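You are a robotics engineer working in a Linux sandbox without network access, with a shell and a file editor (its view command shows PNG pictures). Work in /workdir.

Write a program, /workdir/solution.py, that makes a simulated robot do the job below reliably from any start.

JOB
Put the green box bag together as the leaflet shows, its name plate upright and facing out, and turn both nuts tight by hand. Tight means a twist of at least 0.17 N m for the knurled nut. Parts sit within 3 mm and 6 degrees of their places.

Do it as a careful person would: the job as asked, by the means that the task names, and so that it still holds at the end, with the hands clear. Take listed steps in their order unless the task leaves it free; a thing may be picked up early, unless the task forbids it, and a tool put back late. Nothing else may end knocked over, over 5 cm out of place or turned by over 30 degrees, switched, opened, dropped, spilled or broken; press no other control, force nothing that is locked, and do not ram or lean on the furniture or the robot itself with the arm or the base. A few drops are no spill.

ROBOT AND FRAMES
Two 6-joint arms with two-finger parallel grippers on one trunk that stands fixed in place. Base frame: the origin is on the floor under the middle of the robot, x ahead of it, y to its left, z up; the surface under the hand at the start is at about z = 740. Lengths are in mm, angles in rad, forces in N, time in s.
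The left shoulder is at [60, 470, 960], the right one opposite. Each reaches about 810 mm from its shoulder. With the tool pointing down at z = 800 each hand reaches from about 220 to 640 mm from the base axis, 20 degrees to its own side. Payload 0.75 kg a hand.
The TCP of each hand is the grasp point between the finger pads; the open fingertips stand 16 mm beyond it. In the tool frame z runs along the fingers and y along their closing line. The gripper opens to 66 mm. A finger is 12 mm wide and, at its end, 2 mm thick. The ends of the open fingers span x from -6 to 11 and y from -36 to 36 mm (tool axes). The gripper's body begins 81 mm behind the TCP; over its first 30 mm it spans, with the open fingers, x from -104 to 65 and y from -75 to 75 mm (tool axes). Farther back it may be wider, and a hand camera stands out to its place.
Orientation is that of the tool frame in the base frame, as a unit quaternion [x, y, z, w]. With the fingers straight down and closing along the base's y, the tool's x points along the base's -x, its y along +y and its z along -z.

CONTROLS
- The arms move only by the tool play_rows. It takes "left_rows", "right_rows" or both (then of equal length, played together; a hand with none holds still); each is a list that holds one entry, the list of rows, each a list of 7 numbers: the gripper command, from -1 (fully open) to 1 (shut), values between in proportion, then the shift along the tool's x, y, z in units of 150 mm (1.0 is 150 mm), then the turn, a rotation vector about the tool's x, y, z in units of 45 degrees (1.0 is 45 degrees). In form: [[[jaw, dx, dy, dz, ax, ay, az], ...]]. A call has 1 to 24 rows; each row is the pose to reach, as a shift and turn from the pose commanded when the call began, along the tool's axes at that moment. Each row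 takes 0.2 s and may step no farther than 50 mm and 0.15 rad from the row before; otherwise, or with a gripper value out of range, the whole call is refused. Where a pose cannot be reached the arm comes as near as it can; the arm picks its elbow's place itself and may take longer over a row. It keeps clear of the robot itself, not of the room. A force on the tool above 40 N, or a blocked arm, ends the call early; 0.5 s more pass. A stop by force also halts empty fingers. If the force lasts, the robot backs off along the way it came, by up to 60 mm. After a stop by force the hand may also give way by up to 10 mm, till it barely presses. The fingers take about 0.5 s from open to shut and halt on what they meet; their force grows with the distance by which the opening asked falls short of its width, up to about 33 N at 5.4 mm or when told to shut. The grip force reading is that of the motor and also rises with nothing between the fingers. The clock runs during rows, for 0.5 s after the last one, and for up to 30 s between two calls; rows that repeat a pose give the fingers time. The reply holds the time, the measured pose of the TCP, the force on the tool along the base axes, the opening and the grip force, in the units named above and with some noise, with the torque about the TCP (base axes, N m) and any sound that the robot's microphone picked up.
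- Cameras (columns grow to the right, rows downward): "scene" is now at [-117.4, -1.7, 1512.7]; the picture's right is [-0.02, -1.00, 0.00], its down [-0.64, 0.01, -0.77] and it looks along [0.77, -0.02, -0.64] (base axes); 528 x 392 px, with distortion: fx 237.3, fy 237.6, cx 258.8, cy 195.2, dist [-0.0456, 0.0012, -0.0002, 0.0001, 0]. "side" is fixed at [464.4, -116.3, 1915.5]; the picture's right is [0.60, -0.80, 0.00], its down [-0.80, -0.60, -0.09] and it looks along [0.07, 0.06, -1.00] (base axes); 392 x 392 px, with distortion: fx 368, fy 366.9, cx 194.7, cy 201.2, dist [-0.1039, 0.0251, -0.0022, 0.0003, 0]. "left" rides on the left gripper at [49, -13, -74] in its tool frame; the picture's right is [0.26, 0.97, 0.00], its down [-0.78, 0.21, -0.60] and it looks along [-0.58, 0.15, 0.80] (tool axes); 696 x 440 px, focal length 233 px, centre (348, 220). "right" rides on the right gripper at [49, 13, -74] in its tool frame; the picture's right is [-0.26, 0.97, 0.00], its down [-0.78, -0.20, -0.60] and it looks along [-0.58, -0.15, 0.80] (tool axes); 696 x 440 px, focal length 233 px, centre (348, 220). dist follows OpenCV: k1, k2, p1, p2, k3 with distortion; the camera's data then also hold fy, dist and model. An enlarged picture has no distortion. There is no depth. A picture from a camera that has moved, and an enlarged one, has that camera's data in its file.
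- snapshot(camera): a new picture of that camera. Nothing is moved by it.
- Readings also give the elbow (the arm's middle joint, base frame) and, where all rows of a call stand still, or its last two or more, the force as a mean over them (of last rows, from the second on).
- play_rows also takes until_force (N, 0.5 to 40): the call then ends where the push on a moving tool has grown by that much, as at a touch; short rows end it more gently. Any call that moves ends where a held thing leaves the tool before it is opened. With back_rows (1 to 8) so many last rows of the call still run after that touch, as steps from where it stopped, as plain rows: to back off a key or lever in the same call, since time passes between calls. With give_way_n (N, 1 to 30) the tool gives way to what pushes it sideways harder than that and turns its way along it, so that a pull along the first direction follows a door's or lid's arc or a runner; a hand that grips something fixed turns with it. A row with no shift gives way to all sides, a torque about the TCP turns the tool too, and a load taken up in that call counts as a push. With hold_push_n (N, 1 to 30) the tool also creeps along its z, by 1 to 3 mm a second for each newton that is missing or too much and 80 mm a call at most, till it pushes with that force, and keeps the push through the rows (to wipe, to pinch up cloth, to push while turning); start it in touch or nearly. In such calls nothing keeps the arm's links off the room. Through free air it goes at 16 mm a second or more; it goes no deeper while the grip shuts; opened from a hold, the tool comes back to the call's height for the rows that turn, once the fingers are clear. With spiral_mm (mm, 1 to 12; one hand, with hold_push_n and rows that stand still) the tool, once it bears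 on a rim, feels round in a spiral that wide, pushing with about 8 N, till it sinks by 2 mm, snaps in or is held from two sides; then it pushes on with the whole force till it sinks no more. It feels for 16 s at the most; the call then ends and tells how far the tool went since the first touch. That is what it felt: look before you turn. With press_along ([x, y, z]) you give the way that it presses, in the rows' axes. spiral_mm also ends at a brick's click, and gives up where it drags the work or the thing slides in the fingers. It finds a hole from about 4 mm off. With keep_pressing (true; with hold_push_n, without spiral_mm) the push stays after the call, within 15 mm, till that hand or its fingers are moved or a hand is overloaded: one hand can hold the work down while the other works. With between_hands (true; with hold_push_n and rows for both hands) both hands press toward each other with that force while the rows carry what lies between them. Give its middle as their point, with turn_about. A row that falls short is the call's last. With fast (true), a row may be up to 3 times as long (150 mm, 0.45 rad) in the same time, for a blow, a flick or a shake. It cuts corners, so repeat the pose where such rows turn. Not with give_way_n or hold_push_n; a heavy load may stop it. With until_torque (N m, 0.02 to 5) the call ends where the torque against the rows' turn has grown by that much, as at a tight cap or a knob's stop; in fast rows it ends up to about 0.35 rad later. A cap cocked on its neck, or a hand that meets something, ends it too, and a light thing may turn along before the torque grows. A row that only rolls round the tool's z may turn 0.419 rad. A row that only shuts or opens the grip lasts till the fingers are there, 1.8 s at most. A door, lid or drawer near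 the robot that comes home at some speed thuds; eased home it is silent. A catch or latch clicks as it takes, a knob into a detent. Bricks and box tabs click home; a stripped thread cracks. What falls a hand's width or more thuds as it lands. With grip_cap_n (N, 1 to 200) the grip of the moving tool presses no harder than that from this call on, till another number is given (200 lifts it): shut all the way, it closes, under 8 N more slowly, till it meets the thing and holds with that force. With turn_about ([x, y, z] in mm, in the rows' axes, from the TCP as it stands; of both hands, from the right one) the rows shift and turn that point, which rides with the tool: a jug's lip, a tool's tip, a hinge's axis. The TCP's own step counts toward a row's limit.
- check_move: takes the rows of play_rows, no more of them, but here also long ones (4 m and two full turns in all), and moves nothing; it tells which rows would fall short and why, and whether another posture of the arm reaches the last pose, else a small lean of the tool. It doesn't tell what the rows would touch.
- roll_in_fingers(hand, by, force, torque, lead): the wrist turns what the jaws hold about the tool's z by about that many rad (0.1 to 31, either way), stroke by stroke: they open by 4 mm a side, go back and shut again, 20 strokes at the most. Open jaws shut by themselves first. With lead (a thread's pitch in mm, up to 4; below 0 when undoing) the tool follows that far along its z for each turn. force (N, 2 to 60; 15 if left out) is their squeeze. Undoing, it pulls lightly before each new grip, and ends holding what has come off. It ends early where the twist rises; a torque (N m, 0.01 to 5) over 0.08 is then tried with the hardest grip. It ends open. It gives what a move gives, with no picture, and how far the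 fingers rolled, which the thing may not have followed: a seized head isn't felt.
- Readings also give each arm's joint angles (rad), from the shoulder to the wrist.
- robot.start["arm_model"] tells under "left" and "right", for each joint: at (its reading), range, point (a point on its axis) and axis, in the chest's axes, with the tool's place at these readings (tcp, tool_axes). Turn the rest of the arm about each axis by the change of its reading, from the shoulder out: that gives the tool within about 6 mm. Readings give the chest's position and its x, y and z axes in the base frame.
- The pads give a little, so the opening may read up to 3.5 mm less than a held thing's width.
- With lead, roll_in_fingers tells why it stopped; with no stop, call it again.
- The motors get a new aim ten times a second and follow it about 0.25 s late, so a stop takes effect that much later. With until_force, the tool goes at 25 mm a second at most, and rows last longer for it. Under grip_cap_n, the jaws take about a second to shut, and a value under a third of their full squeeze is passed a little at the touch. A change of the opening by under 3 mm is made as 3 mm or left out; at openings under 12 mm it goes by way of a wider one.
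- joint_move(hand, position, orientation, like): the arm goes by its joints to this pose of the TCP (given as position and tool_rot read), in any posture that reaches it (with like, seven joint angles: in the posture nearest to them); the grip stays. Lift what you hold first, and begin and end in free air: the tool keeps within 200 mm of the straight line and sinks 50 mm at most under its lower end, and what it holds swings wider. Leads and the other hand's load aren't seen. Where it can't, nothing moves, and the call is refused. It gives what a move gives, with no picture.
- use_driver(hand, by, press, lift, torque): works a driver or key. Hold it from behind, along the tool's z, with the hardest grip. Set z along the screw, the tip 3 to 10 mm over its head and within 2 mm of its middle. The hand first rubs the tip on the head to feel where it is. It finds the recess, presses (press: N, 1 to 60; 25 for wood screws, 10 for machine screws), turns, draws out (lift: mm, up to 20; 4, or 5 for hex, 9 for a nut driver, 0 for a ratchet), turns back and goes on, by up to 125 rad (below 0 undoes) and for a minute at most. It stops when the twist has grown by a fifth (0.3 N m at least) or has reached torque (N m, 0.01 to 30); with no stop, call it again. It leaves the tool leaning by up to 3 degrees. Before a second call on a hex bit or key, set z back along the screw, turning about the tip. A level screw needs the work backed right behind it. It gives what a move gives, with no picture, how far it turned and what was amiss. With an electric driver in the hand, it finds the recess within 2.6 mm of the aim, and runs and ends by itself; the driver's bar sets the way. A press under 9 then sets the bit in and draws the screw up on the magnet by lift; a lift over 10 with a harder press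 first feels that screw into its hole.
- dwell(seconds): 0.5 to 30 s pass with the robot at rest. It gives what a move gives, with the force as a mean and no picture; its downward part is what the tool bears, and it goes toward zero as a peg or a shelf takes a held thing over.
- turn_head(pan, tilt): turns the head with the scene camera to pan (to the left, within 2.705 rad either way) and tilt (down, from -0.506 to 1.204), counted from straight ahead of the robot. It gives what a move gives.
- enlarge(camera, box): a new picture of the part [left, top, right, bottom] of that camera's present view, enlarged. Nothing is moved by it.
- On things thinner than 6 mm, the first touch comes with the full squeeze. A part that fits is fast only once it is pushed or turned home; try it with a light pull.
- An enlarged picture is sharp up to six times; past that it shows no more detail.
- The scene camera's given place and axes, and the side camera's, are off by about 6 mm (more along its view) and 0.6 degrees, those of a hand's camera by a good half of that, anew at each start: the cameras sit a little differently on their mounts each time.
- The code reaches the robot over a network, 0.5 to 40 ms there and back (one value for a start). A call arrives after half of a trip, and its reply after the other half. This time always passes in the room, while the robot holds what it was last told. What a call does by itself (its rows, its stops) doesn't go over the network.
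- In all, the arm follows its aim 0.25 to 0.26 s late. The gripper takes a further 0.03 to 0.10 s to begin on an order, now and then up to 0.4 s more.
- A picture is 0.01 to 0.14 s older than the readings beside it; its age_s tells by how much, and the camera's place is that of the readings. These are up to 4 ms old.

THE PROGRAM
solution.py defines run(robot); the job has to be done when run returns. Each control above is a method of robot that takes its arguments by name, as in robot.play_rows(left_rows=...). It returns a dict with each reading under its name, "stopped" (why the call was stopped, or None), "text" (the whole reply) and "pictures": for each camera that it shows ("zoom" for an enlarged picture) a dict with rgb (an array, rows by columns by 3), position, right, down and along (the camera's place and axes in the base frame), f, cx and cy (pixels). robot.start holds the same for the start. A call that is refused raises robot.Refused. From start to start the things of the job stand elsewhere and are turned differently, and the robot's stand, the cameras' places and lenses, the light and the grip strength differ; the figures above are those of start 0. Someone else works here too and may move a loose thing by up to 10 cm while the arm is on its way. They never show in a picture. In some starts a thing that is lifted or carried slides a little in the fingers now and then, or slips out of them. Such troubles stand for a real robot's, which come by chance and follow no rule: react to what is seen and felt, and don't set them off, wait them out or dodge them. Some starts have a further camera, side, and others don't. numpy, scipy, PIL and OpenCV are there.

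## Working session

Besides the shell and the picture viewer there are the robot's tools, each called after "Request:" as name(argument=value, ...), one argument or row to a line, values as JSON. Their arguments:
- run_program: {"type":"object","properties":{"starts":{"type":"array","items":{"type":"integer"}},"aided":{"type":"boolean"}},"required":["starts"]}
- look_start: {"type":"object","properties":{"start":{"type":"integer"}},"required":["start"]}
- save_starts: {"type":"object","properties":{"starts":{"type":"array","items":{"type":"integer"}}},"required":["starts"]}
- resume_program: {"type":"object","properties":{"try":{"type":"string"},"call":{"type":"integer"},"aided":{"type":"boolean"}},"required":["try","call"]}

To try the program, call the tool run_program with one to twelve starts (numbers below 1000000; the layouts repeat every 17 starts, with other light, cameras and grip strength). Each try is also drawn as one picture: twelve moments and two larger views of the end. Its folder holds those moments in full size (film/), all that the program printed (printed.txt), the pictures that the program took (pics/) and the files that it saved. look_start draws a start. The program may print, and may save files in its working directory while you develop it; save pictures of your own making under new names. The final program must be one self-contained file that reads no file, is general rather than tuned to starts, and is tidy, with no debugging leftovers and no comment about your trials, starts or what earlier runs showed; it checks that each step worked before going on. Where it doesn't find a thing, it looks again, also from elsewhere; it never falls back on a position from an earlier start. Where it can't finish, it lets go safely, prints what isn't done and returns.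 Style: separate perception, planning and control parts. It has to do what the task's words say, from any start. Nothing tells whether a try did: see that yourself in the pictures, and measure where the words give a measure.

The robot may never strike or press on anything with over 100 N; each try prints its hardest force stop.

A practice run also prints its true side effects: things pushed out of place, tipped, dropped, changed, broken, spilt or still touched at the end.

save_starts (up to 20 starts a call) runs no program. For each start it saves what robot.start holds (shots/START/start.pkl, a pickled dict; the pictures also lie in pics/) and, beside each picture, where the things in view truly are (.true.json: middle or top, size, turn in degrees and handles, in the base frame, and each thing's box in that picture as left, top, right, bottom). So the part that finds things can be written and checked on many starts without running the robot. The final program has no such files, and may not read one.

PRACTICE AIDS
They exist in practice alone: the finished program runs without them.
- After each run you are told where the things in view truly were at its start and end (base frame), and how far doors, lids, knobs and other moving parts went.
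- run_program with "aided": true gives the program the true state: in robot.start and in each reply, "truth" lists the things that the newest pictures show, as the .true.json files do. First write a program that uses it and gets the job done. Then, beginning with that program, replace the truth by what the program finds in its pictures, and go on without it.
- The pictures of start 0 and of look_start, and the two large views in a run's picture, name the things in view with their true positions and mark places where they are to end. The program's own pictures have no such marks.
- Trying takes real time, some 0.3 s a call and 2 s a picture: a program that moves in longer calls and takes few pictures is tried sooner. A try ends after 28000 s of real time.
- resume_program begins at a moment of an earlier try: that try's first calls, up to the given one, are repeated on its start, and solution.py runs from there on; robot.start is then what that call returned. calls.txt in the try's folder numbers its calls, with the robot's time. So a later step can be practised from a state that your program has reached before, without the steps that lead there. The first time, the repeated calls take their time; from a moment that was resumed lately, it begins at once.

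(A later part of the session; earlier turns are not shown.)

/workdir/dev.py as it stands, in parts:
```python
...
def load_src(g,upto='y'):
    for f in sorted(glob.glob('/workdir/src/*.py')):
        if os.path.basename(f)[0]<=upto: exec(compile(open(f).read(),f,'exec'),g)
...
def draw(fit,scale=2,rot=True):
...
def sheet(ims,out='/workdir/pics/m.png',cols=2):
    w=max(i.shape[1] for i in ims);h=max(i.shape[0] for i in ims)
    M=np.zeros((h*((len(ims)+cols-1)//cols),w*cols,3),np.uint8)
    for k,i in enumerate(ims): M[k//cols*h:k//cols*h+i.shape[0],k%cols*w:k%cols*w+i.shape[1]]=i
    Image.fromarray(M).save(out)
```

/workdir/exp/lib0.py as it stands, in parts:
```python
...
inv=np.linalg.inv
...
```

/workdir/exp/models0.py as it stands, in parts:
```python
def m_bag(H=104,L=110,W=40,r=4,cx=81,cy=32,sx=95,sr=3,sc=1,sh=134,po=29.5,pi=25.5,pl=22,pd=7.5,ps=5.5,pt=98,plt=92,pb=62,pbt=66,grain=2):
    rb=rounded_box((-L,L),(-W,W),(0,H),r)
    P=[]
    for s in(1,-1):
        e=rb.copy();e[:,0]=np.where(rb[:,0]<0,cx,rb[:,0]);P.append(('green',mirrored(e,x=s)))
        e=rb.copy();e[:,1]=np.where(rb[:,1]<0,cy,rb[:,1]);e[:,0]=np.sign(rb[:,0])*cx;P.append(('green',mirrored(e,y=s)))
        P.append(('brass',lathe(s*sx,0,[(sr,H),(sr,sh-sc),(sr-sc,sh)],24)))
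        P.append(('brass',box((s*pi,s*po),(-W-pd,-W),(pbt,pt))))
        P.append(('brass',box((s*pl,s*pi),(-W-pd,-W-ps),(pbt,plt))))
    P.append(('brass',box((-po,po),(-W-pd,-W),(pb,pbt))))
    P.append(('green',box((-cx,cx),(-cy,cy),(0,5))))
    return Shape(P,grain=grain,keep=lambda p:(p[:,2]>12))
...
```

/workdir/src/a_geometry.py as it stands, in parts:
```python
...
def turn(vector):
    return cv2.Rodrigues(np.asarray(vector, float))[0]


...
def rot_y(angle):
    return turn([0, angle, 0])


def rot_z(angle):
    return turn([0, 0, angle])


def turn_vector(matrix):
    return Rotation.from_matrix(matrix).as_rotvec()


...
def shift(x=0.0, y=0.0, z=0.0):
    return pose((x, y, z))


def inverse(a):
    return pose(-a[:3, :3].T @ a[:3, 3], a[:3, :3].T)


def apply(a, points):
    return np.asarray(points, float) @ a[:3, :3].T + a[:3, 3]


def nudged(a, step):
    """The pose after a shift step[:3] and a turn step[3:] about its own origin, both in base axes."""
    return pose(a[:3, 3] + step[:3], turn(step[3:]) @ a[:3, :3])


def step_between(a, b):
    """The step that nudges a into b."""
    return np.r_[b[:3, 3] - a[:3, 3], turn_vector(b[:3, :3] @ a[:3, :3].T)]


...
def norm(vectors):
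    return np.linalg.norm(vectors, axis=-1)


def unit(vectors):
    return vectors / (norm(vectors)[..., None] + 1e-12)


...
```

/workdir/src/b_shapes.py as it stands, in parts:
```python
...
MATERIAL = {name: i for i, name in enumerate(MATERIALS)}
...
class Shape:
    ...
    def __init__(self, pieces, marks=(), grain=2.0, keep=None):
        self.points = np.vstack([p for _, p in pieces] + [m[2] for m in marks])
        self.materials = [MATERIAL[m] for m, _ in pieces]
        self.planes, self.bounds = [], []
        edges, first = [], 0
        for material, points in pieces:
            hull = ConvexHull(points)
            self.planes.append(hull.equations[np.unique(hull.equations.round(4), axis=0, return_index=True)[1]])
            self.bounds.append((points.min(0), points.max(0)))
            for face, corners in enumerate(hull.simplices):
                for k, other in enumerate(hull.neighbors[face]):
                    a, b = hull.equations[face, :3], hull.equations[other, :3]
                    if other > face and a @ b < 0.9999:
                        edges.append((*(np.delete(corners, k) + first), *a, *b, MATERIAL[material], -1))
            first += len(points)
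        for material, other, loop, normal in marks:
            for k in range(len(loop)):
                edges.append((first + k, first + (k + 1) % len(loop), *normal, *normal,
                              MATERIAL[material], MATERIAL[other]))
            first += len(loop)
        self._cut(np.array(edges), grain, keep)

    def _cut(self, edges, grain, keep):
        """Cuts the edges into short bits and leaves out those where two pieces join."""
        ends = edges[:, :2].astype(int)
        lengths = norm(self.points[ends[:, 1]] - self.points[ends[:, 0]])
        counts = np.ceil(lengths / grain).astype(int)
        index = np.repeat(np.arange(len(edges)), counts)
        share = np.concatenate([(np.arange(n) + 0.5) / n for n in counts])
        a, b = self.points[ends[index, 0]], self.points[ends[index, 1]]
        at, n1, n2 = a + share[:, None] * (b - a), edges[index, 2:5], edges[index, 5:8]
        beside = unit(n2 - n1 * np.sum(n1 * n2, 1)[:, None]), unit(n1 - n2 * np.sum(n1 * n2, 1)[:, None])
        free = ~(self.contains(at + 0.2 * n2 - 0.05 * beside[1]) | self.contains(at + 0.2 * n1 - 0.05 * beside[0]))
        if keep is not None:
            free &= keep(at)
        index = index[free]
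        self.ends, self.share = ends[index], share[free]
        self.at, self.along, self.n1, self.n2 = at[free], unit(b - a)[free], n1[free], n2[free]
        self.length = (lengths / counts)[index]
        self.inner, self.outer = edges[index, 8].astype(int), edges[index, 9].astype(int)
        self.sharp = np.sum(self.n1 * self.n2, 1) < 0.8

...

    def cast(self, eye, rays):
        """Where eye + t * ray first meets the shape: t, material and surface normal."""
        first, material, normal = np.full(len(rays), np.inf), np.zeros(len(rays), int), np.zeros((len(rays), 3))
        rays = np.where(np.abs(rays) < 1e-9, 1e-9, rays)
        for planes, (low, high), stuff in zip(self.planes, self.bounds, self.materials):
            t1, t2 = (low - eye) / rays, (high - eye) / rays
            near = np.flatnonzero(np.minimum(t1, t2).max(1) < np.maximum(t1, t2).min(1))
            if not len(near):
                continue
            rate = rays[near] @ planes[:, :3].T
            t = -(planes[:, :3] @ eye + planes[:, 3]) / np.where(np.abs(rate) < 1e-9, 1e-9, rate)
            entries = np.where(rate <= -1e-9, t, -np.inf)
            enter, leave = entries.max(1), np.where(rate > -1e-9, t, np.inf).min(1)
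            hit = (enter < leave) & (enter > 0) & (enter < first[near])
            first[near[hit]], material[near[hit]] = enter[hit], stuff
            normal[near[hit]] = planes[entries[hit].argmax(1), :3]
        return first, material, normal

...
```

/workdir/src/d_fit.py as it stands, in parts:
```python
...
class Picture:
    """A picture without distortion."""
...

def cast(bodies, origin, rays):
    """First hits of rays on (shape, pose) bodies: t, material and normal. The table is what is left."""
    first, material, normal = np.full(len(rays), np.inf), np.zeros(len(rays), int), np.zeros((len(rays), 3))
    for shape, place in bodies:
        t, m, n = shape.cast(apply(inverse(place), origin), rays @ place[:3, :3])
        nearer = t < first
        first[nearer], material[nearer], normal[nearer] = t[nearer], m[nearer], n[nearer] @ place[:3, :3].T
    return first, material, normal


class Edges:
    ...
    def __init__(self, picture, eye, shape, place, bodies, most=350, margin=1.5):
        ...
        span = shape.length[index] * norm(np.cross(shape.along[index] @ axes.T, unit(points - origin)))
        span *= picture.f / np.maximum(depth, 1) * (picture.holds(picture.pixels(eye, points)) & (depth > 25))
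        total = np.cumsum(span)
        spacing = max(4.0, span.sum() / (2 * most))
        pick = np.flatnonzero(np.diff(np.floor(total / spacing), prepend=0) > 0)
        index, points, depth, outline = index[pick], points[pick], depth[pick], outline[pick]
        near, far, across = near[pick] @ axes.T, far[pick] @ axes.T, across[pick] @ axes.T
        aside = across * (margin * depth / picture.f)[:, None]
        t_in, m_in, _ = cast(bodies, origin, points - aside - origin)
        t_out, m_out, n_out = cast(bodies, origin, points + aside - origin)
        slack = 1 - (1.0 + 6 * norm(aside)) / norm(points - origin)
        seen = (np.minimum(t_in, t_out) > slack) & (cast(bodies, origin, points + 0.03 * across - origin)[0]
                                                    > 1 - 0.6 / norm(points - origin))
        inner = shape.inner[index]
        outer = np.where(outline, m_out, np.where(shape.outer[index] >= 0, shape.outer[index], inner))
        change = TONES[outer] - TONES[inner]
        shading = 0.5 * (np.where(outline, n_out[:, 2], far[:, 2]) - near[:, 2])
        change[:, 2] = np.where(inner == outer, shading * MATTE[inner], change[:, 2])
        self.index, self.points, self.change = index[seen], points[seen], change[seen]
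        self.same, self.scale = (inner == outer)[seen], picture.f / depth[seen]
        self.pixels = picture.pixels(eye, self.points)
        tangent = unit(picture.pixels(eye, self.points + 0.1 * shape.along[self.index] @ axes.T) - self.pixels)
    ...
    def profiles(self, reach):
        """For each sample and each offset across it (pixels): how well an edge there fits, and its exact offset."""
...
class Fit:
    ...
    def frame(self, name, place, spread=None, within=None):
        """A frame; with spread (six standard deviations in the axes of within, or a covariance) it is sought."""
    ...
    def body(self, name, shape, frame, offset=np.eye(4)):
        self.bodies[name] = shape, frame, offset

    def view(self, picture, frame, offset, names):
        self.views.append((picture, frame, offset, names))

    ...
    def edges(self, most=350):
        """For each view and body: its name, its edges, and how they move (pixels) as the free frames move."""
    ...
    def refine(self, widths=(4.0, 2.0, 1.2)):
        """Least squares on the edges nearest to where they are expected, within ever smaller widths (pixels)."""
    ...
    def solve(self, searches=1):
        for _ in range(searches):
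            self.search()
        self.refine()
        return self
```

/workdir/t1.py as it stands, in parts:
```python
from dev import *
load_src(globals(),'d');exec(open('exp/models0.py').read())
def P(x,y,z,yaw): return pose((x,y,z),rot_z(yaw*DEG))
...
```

View /workdir/pics/m.png

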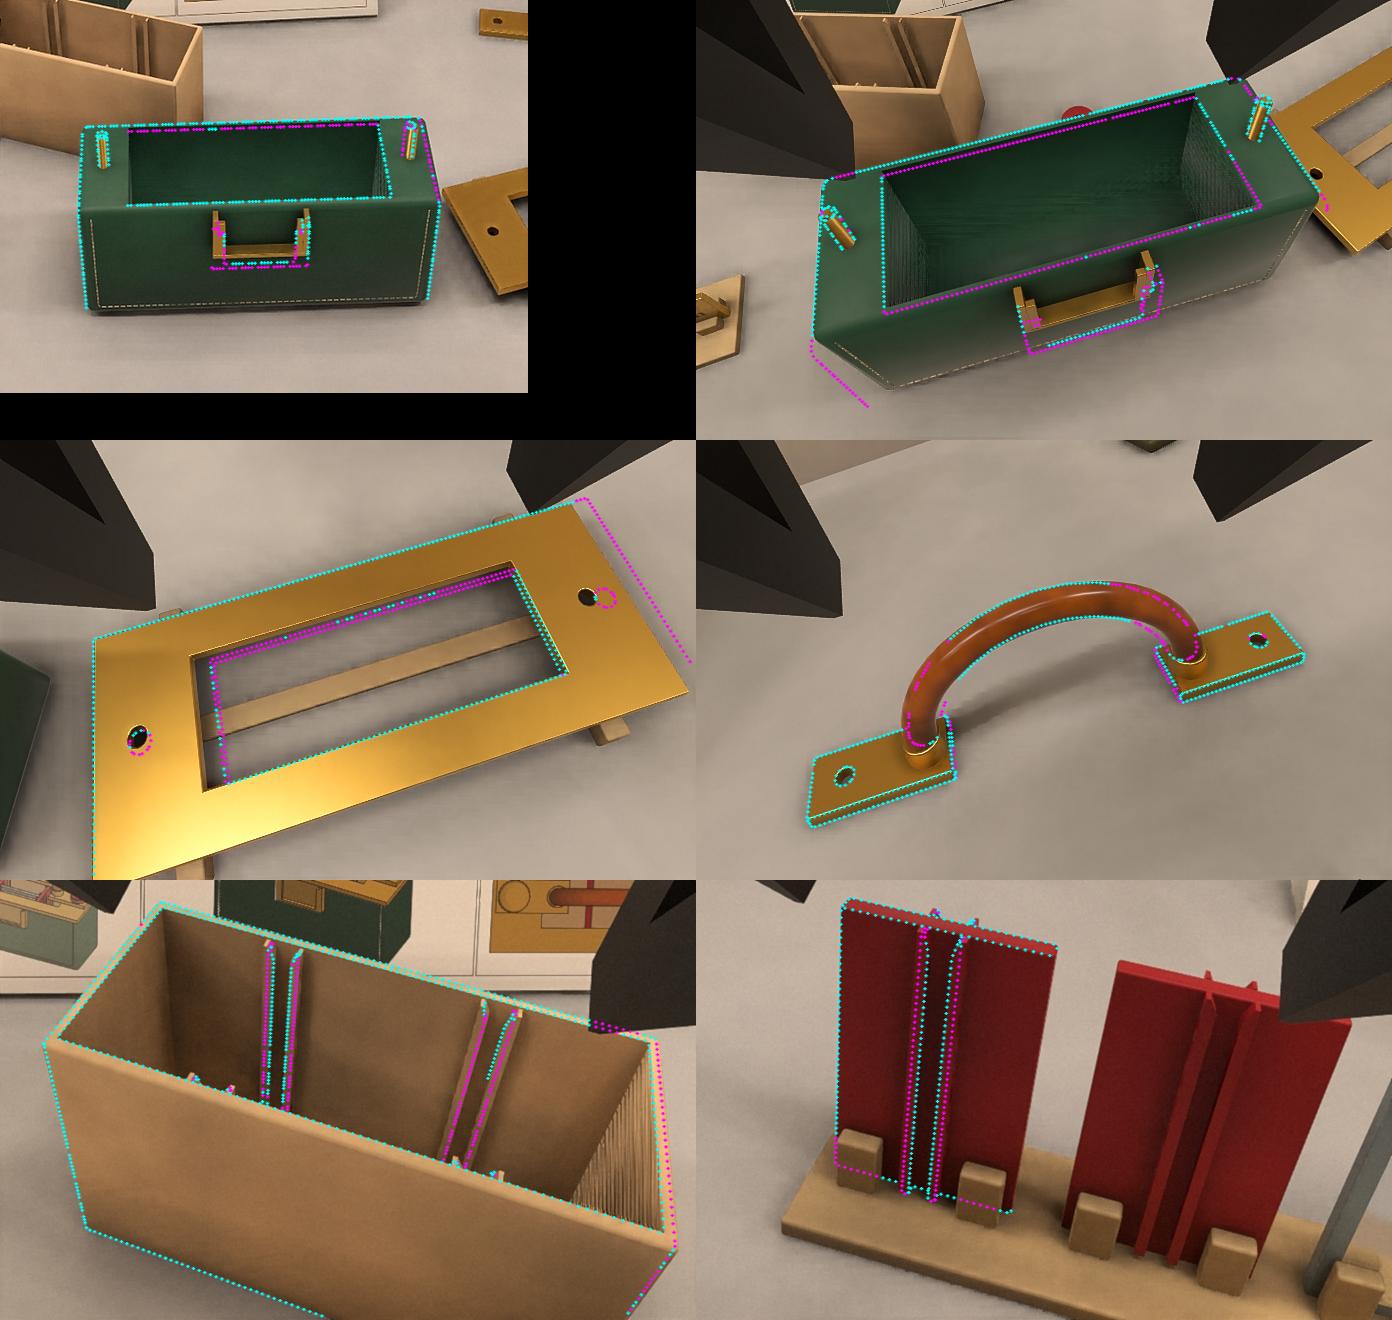

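```bash
cd /workdir; python3 - <<'E'
s=open('src/b_shapes.py').read()
s=s.replace("edges.append((*(np.delete(corners, k) + first), *a, *b, MATERIAL[material], -1))","edges.append((*(np.delete(corners, k) + first), *a, *b, MATERIAL[material], -1, piece))")
s=s.replace("        for material, points in pieces:\n","        for piece, (material, points) in enumerate(pieces):\n")
s=s.replace("MATERIAL[material], MATERIAL[other]))","MATERIAL[material], MATERIAL[other], -1))")
s=s.replace("self.inner, self.outer = edges[index, 8].astype(int), edges[index, 9].astype(int)","self.inner, self.outer, self.piece = edges[index, 8:].astype(int).T")
s=s.replace('''    def cast(self, eye, rays):
        """Where eye + t * ray first meets the shape: t, material and surface normal."""''','''    def cast(self, eye, rays, skip=-1):
        """Where eye + t * ray first meets the shape, but for each ray's piece to skip: t, material and normal."""''')
s=s.replace("for planes, (low, high), stuff in zip(self.planes, self.bounds, self.materials):","for piece, (planes, (low, high), stuff) in enumerate(zip(self.planes, self.bounds, self.materials)):")
s=s.replace("np.flatnonzero(np.minimum(t1, t2).max(1) < np.maximum(t1, t2).min(1))","np.flatnonzero((np.minimum(t1, t2).max(1) < np.maximum(t1, t2).min(1)) & (skip != piece))")
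open('src/b_shapes.py','w').write(s)
s=open('src/d_fit.py').read()
s=s.replace("def cast(bodies, origin, rays):","def cast(bodies, origin, rays, own=None, skip=-1):")
s=s.replace("rays @ place[:3, :3])\n","rays @ place[:3, :3], skip if place is own else -1)\n")
old=s[s.index("        t_in, m_in, _ = cast("):s.index("        inner = shape.inner[index]")]
s=s.replace(old,'''        rays = np.vstack([points + aside, points, points - aside]) - origin
        t, material, normal = cast(bodies, origin, rays, place, np.tile(shape.piece[index], 3))
        clear = (1 - t.reshape(3, -1)) * norm(points - origin)
        seen = (clear[1] < 0.6) & (clear.max(0) < 1.0 + 6 * norm(aside))
        m_out, n_out = material[:len(index)], normal[:len(index)]
''')
open('src/d_fit.py','w').write(s)
E
cat > src/f_arm.py <<'E'


# =============================================================================
# Planning 1: the arms' kinematics
# =============================================================================

HANDS = ("left", "right")
SIDE = {"left": 1, "right": -1}
SHOULDER = {hand: np.array([60.0, 470.0 * side, 960.0]) for hand, side in SIDE.items()}
UPPER_ARM, FOREARM, TOOL_LENGTH = np.array([59.55, 0.0, 300.0]), 300.0, 199.8
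JOINT_LOW = np.array([-3.0, -1.75, 0.40, -2.6, 0.35, -2.95])
JOINT_HIGH = np.array([3.0, 1.15, 3.00, 2.6, 2.15, 2.95])


def other(hand):
    return "left" if hand == "right" else "right"


def links(hand, q):
    """Points on the six joints, their axes, and the tool's pose."""
    spin = -SIDE[hand]
    points, axes, axes_now, at = [], [], np.eye(3), SHOULDER[hand]
    offsets = (0, 0, 0), UPPER_ARM, (0, 0, FOREARM), (0, 0, 0), (0, 0, 0), (0, 0, TOOL_LENGTH)
    for angle, rolls, offset in zip(q, (1, 0, 0, 1, 0, 1), offsets):
        axis = np.array([0.0, 1 - rolls, spin * rolls])
        points.append(at)
        axes.append(axes_now @ axis)
        axes_now = axes_now @ turn(axis * angle)
        at = at + axes_now @ offset
    return np.array(points), np.array(axes), pose(at, axes_now)


def forward(hand, q):
    return links(hand, q)[2]


def jacobian(hand, q, point=None):
    """How a point riding on the tool (the TCP if none) shifts and turns with the joints."""
    points, axes, tool = links(hand, q)
    return np.vstack([np.cross(axes, (tool[:3, 3] if point is None else point) - points).T, axes.T])


def backward(hand, tool, strict=True):
    """Joint angles with the elbow up and the wrist bent down; None if the pose is out of easy reach."""
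    spin = -SIDE[hand]
    wrist = tool[:3, 3] - TOOL_LENGTH * tool[:3, 2] - SHOULDER[hand]
    upper, crook = norm(UPPER_ARM), np.arctan2(UPPER_ARM[0], UPPER_ARM[2])
    bend = np.arccos(np.clip((wrist @ wrist - upper ** 2 - FOREARM ** 2) / (2 * upper * FOREARM), -1, 0.998))
    waist = np.arctan2(wrist[1], wrist[0])
    lift = (np.arctan2(norm(wrist[:2]), wrist[2]) - crook
            - np.arctan2(FOREARM * np.sin(bend), upper + FOREARM * np.cos(bend)))
    m = (rot_z(waist) @ rot_y(lift + bend + crook)).T @ tool[:3, :3]
    q = np.array([spin * waist, lift, bend + crook, spin * np.arctan2(m[1, 2], m[0, 2]),
                  np.arccos(np.clip(m[2, 2], -1, 1)), spin * np.arctan2(m[2, 1], -m[2, 0])])
    return q if not strict or ((q > JOINT_LOW) & (q < JOINT_HIGH)).all() else None


def pointing_down(yaw=0.0, lean=0.0):
    """Tool axes with the camera facing along yaw, and the wrist leaning back to the camera's side."""
    return rot_z(yaw) @ rot_y(np.pi - lean)


def nominal_mount(hand):
    """The hand camera's pose in the tool frame, as built."""
    side = SIDE[hand]
    axes = np.array([[0.256 * side, 0.967, 0], [-0.776, 0.2055 * side, -0.596], [-0.576, 0.153 * side, 0.803]]).T
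    u, _, v = np.linalg.svd(axes)
    return pose((48.3, -12.75 * side, -73.8), u @ v)
E
cat > exp/lib1.py <<'E'
import pickle,time
np.set_printoptions(precision=2,suppress=True,linewidth=160)
class R1:
    def __init__(s,robot):
        s.r=robot;s.last=robot.start;s.jaw={h:-1 for h in HANDS};s.log=[];s.cmd={h:s.pose(h) for h in HANDS};s.pics=[]
    def pose(s,h): return pose(s.last[h+'_position'],Rotation.from_quat(s.last[h+'_tool_rot']).as_matrix())
    def q(s,h): return np.delete(s.last[h+'_joint angles'],2)
    def call(s,name,**k):
        r=getattr(s.r,name)(**k)
        if 'left_position' in r: s.last=r
        s.log.append((name,k,{a:b for a,b in r.items() if a!='pictures'},{h:T.copy() for h,T in s.cmd.items()}))
        if r['stopped']: print('STOP',name,r['stopped'])
        return r
    def play(s,h,Ts,**k):
        for i in range(0,len(Ts),24):
            B=inverse(s.cmd[h]);rows=[]
            for T in Ts[i:i+24]:
                d=B@T;rows.append([float(x) for x in(s.jaw[h],*(d[:3,3]/150),*(turn_vector(d[:3,:3])/(np.pi/4)))])
            s.cmd[h]=T.copy();r=s.call('play_rows',**{h+'_rows':[rows]},**k)
            if r['stopped']:break
        return r
    def goq(s,h,q,hold=1,**k):
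        q0=backward(h,s.cmd[h],False);Ts=[forward(h,q0+(q-q0)*t) for t in np.linspace(0,1,21)]
        st=np.array([step_between(a,b) for a,b in zip(Ts,Ts[1:])]);n=int(np.ceil(20*max(norm(st[:,:3]).max()/42,norm(st[:,3:]).max()/.13,1e-3)))
        return s.play(h,[forward(h,q0+(q-q0)*t) for t in list(np.arange(1,n+1)/n)+[1]*hold],**k)
    def line(s,h,T,step=40,hold=0,**k):
        d=step_between(s.cmd[h],T);n=int(np.ceil(max(norm(d[:3])/step,norm(d[3:])/.13,1e-3)))
        return s.play(h,[nudged(s.cmd[h],d*t) for t in list(np.arange(1,n+1)/n)+[1]*hold],**k)
    def jmove(s,h,T):
        s.cmd[h]=T.copy()
        return s.call('joint_move',hand=h,position=T[:3,3].tolist(),orientation=Rotation.from_matrix(T[:3,:3]).as_quat().tolist())
    def grip(s,h,j,n=3,**k):
        s.jaw[h]=j;return s.call('play_rows',**{h+'_rows':[[[j,0,0,0,0,0,0]]*n]},**k)
    def keep(s,p,cam,tag):
        s.pics.append(dict(p,cam=cam,tag=tag,read={k:v for k,v in s.last.items() if k not in('pictures','text')},cmd={h:T.copy() for h,T in s.cmd.items()}));return p
    def snap(s,c,tag=''): return s.keep(s.call('snapshot',camera=c)['pictures'][c],c,tag)
    def zoom(s,c,box,tag=''): return s.keep(s.call('enlarge',camera=c,box=[float(b) for b in box])['pictures']['zoom'],c,tag)
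    def zoom_at(s,h,t,w,tag=''):
        l=apply(inverse(s.pose(h)@nominal_mount(h)),t);u=np.array([348,220])+233.1*l[:2]/l[2]
        x=np.clip(u[0]-w/2,0,696-w);y=np.clip(u[1]-w*.316,0,440-w*.632);return s.zoom(h,[x,y,x+w,y+w*.632],tag)
    def save(s): pickle.dump(s.log,open('log.pkl','wb'));pickle.dump(s.pics,open('pics.pkl','wb'))
def viewpose(h,target,R,dist,uv=(348,130)):
    M=nominal_mount(h);ray=M[:3,:3]@unit(np.array([(uv[0]-348)/233.1,(uv[1]-220)/233.1,1]))
    return pose(np.asarray(target)-R@(M[:3,3]+ray*dist),R)
E
cat > exp/e3.py <<'E'
def run(robot):
    b=R1(robot);rng=np.random.default_rng(1)
    home={h:pose([250,SIDE[h]*450,1000],pointing_down()) for h in HANDS}
    for h in HANDS:
        r=b.jmove(h,home[h]);print(h,(b.q(h)-backward(h,home[h]))*1000,step_between(forward(h,b.q(h)),b.pose(h)),[l for l in r['text'].split('\n') if l.split(':')[0] not in r])
    def views(h,name,t,n,dist,w,zmin,yawr=(-130,130),lean=(-10,45)):
        got=[]
        for i in range(3000):
            d=rng.uniform(*dist);T=viewpose(h,t,pointing_down(rng.uniform(*yawr)*DEG,rng.uniform(*lean)*DEG),d,(348,rng.uniform(100,170)))
            q=backward(h,T)
            if q is None or T[2,3]<zmin or T[0,3]>680 or (T@nominal_mount(h))[2,3]<zmin+35: continue
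            got.append((q,d))
            if len(got)==n*6:break
        sel=[got.pop()]
        while len(sel)<n and got:
            k=np.argmax([min(norm(g[0]-s[0]) for s in sel) for g in got]);sel.append(got.pop(k))
        sel.sort(key=lambda g:g[0][5])
        for q,d in sel:
            q0=backward(h,b.cmd[h],False)
            if min(forward(h,q0+(q-q0)*t)[2,3] for t in np.linspace(0,1,20))<zmin-3:
                b.line(h,shift(z=40)@b.cmd[h])
            b.goq(h,q);b.zoom_at(h,t,np.clip(w*233/d,116,696),name)
        if b.cmd[h][2,3]<930: b.goq(h,backward(h,shift(z=930-b.cmd[h][2,3])@b.cmd[h],False))
    h='right'
    views(h,'bag',[466,-50,835],16,(190,330),330,920)
    views(h,'pocket',[426,-50,825],5,(170,200),110,915,(-70,70),(10,50))
    views(h,'rim',[503,-300,757],8,(200,300),320,905)
    views(h,'handle',[678,-349,770],8,(200,300),300,880)
    views(h,'washer',[387,-253,744],4,(190,220),60,880)
    b.goq(h,backward(h,home[h]));h='left'
    views(h,'bag',[466,-50,835],12,(190,330),330,920)
    views(h,'lining',[601,64,810],8,(200,280),240,910)
    views(h,'divider',[478,378,800],8,(150,200),160,875)
    views(h,'mirror',[490,210,785],6,(160,220),200,875)
    views(h,'nut',[387,238,751],5,(170,220),60,870,(-130,130),(10,60))
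    b.goq(h,backward(h,home[h]))
    b.save()
E
cat > mk.sh <<'E'
#!/bin/bash
# mk.sh LASTLETTER extra files...
u=$1; shift
fs=$(for f in src/*.py; do b=$(basename $f); [[ "${b:0:1}" < "$u" || "${b:0:1}" == "$u" ]] && echo $f; done)
cat $fs "$@" > solution.py; python3 -m py_compile solution.py
E
chmod +x mk.sh; ./mk.sh f exp/lib1.py exp/e3.py; python3 -c "
from dev import *
load_src(globals(),'f')
d=pickle.load(open('shots/0/start.pkl','rb'))
for h in HANDS:
    q=np.delete(d[h+'_joint angles'],2);T=forward(h,q);print(T[:3,3],d[h+'_position'],backward(h,T)-q)
"
```

```text
[ 311.92  165.88 1045.02] [312.1, 165.6, 1045.1] [-0.  0. -0. -0.  0. -0.]
[ 271.04  -99.58 1055.91] [270.9, -100.0, 1056.1] [ 0.  0. -0. -0.  0.  0.]
```

Request:
run_program(
  starts=[0],
)

```text
start 0: the program ran to its end; ended at 225 s after 179 calls; force stops 0; side effects: none; picture: runs/005_start0/film.png
truly, at the start (base frame, mm): bag lining middle [601.0, 64.0, 788.0], turned 71.0 degrees; divider middle [478.0, 378.0, 791.0], turned -86.0 degrees; divider middle [483.0, 311.0, 791.0], turned -86.0 degrees; mirror panel middle [489.0, 239.0, 790.0], turned -86.0 degrees; name plate middle [494.0, 171.0, 762.0], turned -86.0 degrees; bag rim middle [503.0, -300.0, 757.0], turned -75.0 degrees; bag handle middle [678.0, -349.0, 776.0], turned 79.0 degrees; leather washer middle [564.0, -83.0, 744.0], turned -166.0 degrees; leather washer middle [387.0, -253.0, 744.0], turned 99.0 degrees; knurled nut middle [414.0, 168.0, 751.0], turned 87.0 degrees; knurled nut middle [387.0, 238.0, 751.0], turned 168.0 degrees; box bag middle [466.0, -50.0, 807.0], turned -90.0 degrees; panel holder middle [486.0, 277.0, 752.0], turned -86.0 degrees; rim rest middle [503.0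, -300.0, 747.0], turned -75.0 degrees
truly, at the end (base frame, mm): bag lining middle [601.0, 64.0, 788.0], turned 71.0 degrees; divider middle [478.0, 378.0, 791.0], turned -86.0 degrees; divider middle [483.0, 311.0, 791.0], turned -86.0 degrees; mirror panel middle [489.0, 239.0, 790.0], turned -86.0 degrees; name plate middle [494.0, 171.0, 762.0], turned -86.0 degrees; bag rim middle [503.0, -300.0, 757.0], turned -75.0 degrees; bag handle middle [678.0, -349.0, 776.0], turned 79.0 degrees; leather washer middle [564.0, -83.0, 744.0], turned -166.0 degrees; leather washer middle [387.0, -253.0, 744.0], turned 99.0 degrees; knurled nut middle [414.0, 168.0, 751.0], turned 87.0 degrees; knurled nut middle [387.0, 238.0, 751.0], turned 168.0 degrees; panel holder middle [486.0, 277.0, 752.0], turned -86.0 degrees; rim rest middle [503.0, -300.0, 747.0], turned -75.0 degrees
left [ 5.12 13.02 -0.47 -2.    1.86  0.12] [ 0.21  0.01  0.25  0.   -0.    0.  ] []
right [ 1.12  8.02  1.53 -2.    2.86  0.12] [ 0.12  0.55  0.08  0.   -0.   -0.  ] []
```

```bash
cd /workdir; cat > ba.py <<'E'
from dev import *
import inspect
load_src(globals(),'f');exec(open('exp/models0.py').read())
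def P(x,y,z,yaw): return pose((x,y,z),rot_z(yaw*DEG))
def ba(model,free,items,params=None,rounds=((1,6),(1,4),(0,3),(0,2),(0,1.5),(0,1.2)),others=(),sig=2.0,verbose=True):
    """items: list of dict(pic,cam(pose),place)"""
    p={k:v.default for k,v in inspect.signature(model).parameters.items()};p.update(params or {});p0=dict(p)
    for search,width in rounds:
        S=model(**p);dV=[(model(**{**p,k:p[k]+.01}).points-S.points)/.01 for k in free]
        H=np.eye(len(free))/sig**2;g=np.array([p0[k]-p[k] for k in free])/sig**2;fits=[];back=[]
        for it in items:
            f=Fit();f.frame('c',it['cam'],it.get('spread',[6,6,6,.04,.04,.04]));f.body('b',S,None,it['place']);f.view(it['pic'],'c',np.eye(4),['b'])
            for i,(sh,pl) in enumerate(list(others)+it.get('others',[])): f.body(i,sh,None,pl)
            if search: f.search()
            f.refine((width,));it['cam']=f.frames['c'];fits.append(f)
            for _,e,rows in f.edges(900):
                sc,ex=e.profiles(int(3*width)+3);noise=np.hypot(.4,.12*e.scale)
                ch=sc*np.exp(-.5*(ex/np.hypot(width,noise)[:,None])**2);tg=(ch**3*ex).sum(1)/((ch**3).sum(1)+1e-12);w=ch.max(1)/(6*noise**2)
                en=S.ends[e.index];sh=S.share[e.index][:,None]
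                Jp=np.array([np.sum(((1-sh)*d[en[:,0]]+sh*d[en[:,1]])@it['place'][:3,:3].T*e.slope,1) for d in dV]).T.reshape(len(e),-1)
                A=rows.T@(rows*w[:,None])+np.diag(1/np.array([10,10,10,.05,.05,.05])**2);B=rows.T@(Jp*w[:,None]);Ai=np.linalg.inv(A)
                H+=Jp.T@(Jp*w[:,None])-B.T@Ai@B;g+=Jp.T@(w*tg)-B.T@Ai@(rows.T@(w*tg));back.append((it,Ai,B,rows.T@(w*tg)))
        d=np.linalg.solve(H,g)
        for k,x in zip(free,d): p[k]+=x
        for it,Ai,B,b in back: it['cam']=nudged(it['cam'],Ai@(b-B@d))
    if verbose:
        print(model.__name__,' '.join(f'{k}={p[k]:.2f}({s:.2f})' for k,s in zip(free,np.sqrt(np.diag(np.linalg.inv(H))))))
        print('support',np.array([f.support['b'] for f in fits]))
    return p,fits
PICS=pickle.load(open('runs/005_start0/pics.pkl','rb'))
def items(tags,place): 
    return [dict(pic=Picture(d),cam=Picture(d).given,place=place,d=d) for d in PICS if d['tag'] in tags]
E
cat > t2.py <<'E'
from ba import *
it=items(['bag','pocket'],P(466,-50,740,-90))
p,f=ba(m_bag,'H W r cx cy sx sr sc po pi pl pd ps pt plt pb pbt'.split(),it,dict(H=100,cx=80.5,cy=31.5,W=38,pt=98,plt=92,pb=64,pbt=68,pd=6.5,ps=4.8),rounds=((1,8),(1,6),(1,5),(1,4),(0,3),(0,3),(0,2),(0,1.5),(0,1.2)),sig=4)
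sheet([draw(f[i],1)[0] for i in(2,9,16,18,20,25)])
E
python3 t2.py
```

```text
m_bag H=104.89(0.06) W=35.90(0.02) r=4.86(0.03) cx=79.66(0.03) cy=31.50(4.00) sx=95.08(0.03) sr=2.90(0.02) sc=0.94(0.05) po=29.00(0.02) pi=25.58(0.04) pl=21.54(0.03) pd=7.99(0.03) ps=7.29(0.08) pt=102.72(0.07) plt=101.11(0.10) pb=66.89(0.08) pbt=70.36(0.09)
support [0.94 0.95 0.88 0.99 0.98 0.96 0.94 0.89 0.96 0.92 0.82 0.94 0.93 0.92 0.89 0.86 0.89 0.9  0.88 0.98 0.9  0.93 0.84 0.94 0.86 0.92 0.9  0.8  0.84 0.78 0.85 0.79 0.9 ]
```

View /workdir/pics/m.png

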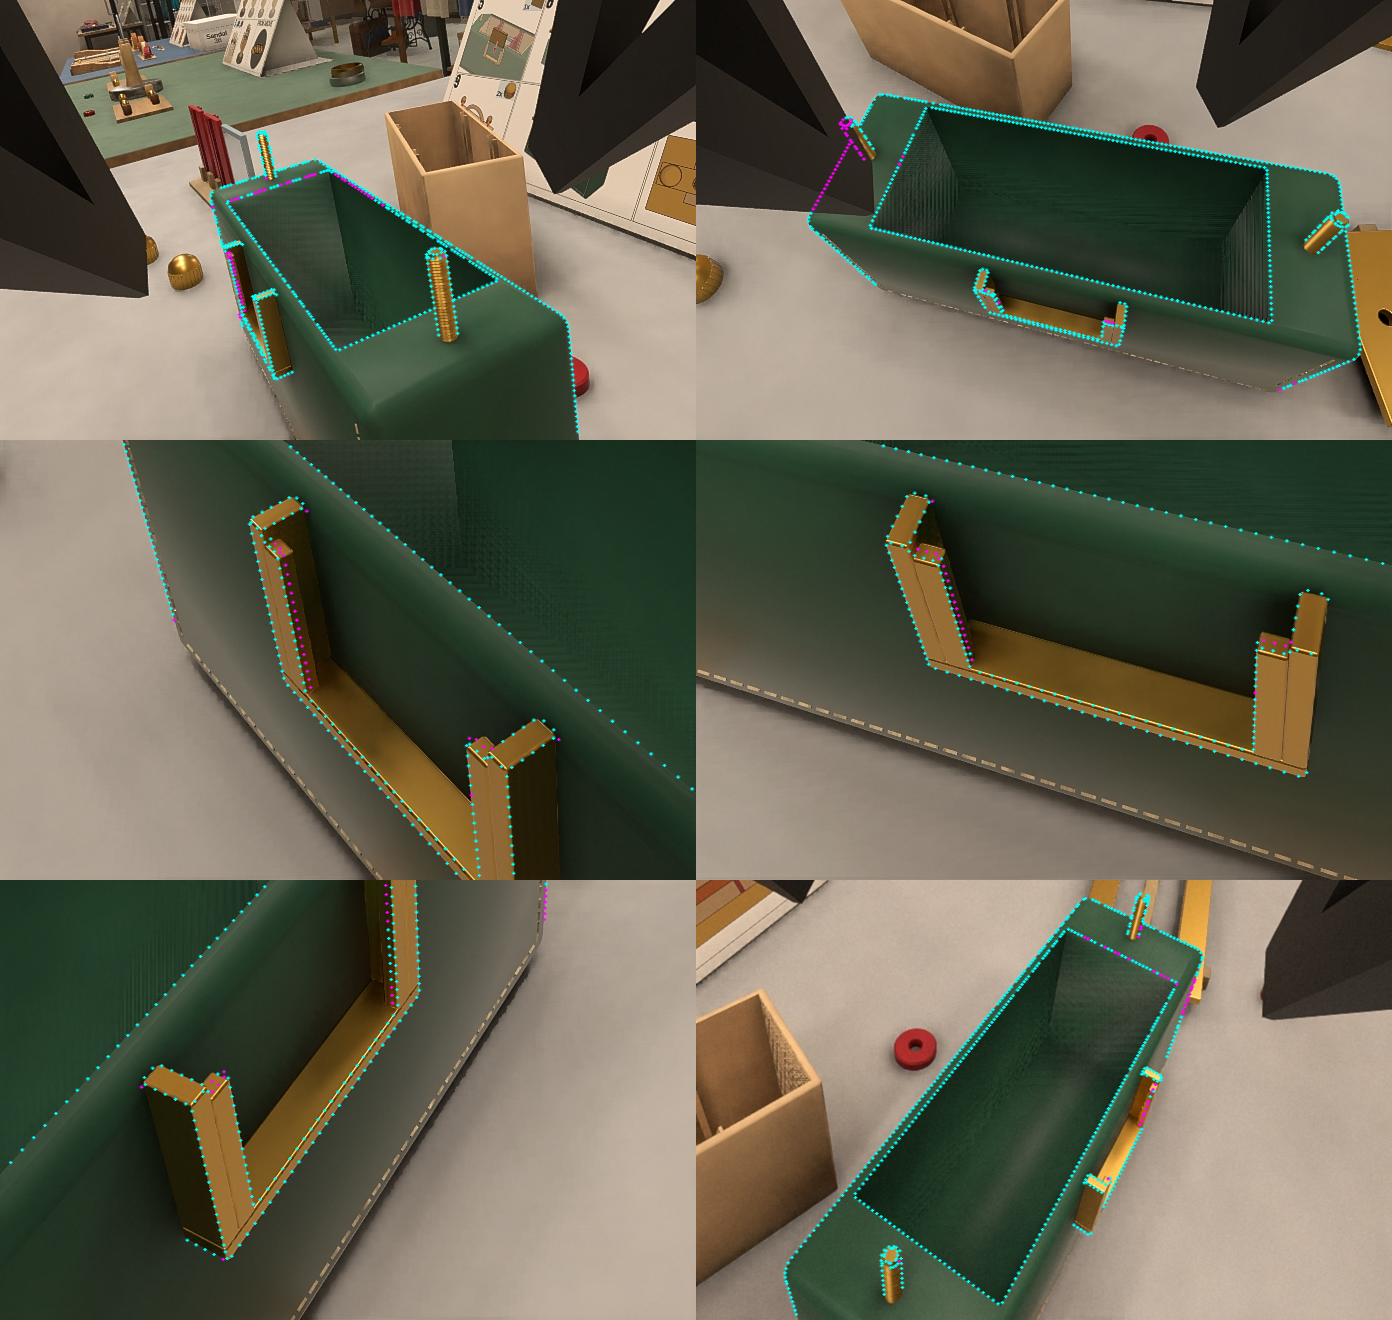

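```bash
cd /workdir; python3 - <<'E'
s=open('exp/models0.py').read()
s=s.replace("def m_bag(H=104,L=110,W=40,r=4,cx=81,cy=32,sx=95,sr=3,sc=1,sh=134,po=29.5,pi=25.5,pl=22,pd=7.5,ps=5.5,pt=98,plt=92,pb=62,pbt=66,grain=2):","def m_bag(H=105,L=110,W=36,r=4.9,cx=80,cy=31,sx=95,sr=3,sc=1,sh=134,po=29,pi=25.6,pl=21.6,pd=8,ps=5,pt=103,plt=99,pb=67,pbt=70.4,grain=2):")
open('exp/models0.py','w').write(s)
E
cat > t2.py <<'E'
from ba import *
ims=[]
it=items(['bag','pocket'],P(470,-50,740,-90))
p,f=ba(m_bag,'H W r cx cy sx sr sc po pi pl pd ps pt plt pb pbt'.split(),it,rounds=((1,4),(1,3),(0,3),(0,2),(0,1.5),(0,1.2)))
pickle.dump([(i['d']['cam'],i['d']['read'],i['d']['cmd'],i['cam'],x.covariance,i['d']['tag']) for i,x in zip(it,f)],open('bagcams.pkl','wb'))
R=((1,8),(1,6),(1,5),(1,4),(0,3),(0,3),(0,2),(0,1.5),(0,1.2))
p,f=ba(m_rim,'W H wx wy hx hr'.split(),items(['rim'],P(503,-300,754,-75)),dict(wx=68,wy=22),rounds=R);ims+=draw(f[3],1)
p,f=ba(m_handle,'W H fi hx hr R t z0 top'.split(),items(['handle'],P(678,-349,740,79)),rounds=R);ims+=draw(f[3],1)
p,f=ba(m_lining,'W H wall gx g rw rd rt tip tl r'.split(),items(['lining'],P(601,64,740,71)),dict(g=2.6,rw=2.5),rounds=R[2:]);ims+=draw(f[3],1)
p,f=ba(m_divider,'L W g rw rd rt tip tl'.split(),items(['divider'],P(478,378,746,-86)),dict(g=2.6,rw=2.5),rounds=R[2:]);ims+=draw(f[3],1)
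p,f=ba(m_mirror,'L W b bz'.split(),items(['mirror'],P(489,239,746,-86)),rounds=R[2:]);ims+=draw(f[3],1)
p,f=ba(m_plate,'W H'.split(),items(['mirror'],P(494,171,746,-86)),rounds=R[2:])
p,f=ba(m_washer,'H c hr'.split(),items(['washer'],P(387,-253,740,0)),rounds=R);ims+=draw(f[1],1)
p,f=ba(m_nut,'R H zs Rd'.split(),items(['nut'],P(387,238,740,0)),rounds=R);ims+=draw(f[1],1)+draw(f[3],1)
sheet(ims)
E
python3 t2.py
```

```text
m_bag H=104.91(0.06) W=35.91(0.02) r=4.95(0.03) cx=79.67(0.03) cy=31.00(2.00) sx=95.06(0.03) sr=2.90(0.02) sc=0.93(0.05) po=28.99(0.03) pi=25.58(0.04) pl=21.58(0.03) pd=7.94(0.03) ps=5.37(0.05) pt=102.71(0.07) plt=99.80(0.09) pb=66.89(0.08) pbt=70.35(0.09)
support [0.93 0.95 0.91 0.99 0.98 0.98 0.96 0.9  0.94 0.91 0.79 0.93 0.93 0.92 0.87 0.86 0.99 0.99 0.97 0.98 0.96 0.92 0.84 0.97 0.86 0.94 0.9  0.81 0.81 0.77 0.8  0.77 0.9 ]
m_rim W=43.79(0.03) H=6.11(0.05) wx=72.49(0.04) wy=25.07(0.03) hx=94.11(0.12) hr=2.88(0.09)
support [0.97 0.97 0.92 0.96 0.95 0.98 0.85 0.89]
m_handle W=12.82(0.03) H=5.44(0.07) fi=51.22(0.05) hx=95.16(0.15) hr=3.81(0.10) R=63.22(0.07) t=6.84(0.02) z0=3.34(0.11) top=72.89(0.15)
support [0.94 0.96 0.95 0.94 0.95 0.95 0.91 0.92]
m_lining W=30.65(0.06) H=95.61(0.12) wall=4.05(0.07) gx=33.85(0.03) g=2.87(0.03) rw=3.19(0.04) rd=2.31(0.07) rt=94.64(0.14) tip=1.16(0.09) tl=4.67(0.52) r=3.81(0.15)
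support [0.8  0.78 0.91 0.88 0.76 0.74 0.91 0.83]
m_divider L=27.17(0.15) W=2.38(0.02) g=2.98(0.04) rw=3.19(0.06) rd=5.60(0.04) rt=90.24(0.07) tip=1.11(0.07) tl=4.31(0.47)
support [0.84 0.94 0.85 0.91 0.92 0.93 0.83 0.89]
m_mirror L=30.88(0.19) W=2.44(0.03) b=4.64(0.05) bz=4.80(0.08)
support [0.88 0.83 0.94 0.84 0.81 0.85]
m_plate W=1.59(0.03) H=28.67(0.66)
support [0.97 0.84 0.77 0.87 0.97 0.79]
m_washer H=7.75(0.18) c=-0.00(0.04) hr=4.37(0.04)
support [0.87 1.   0.87 0.88]
m_nut R=12.72(0.26) H=22.36(0.68) zs=12.22(0.54) Rd=12.38(0.27)
support [0.98 0.92 0.74 0.95 0.94]
```

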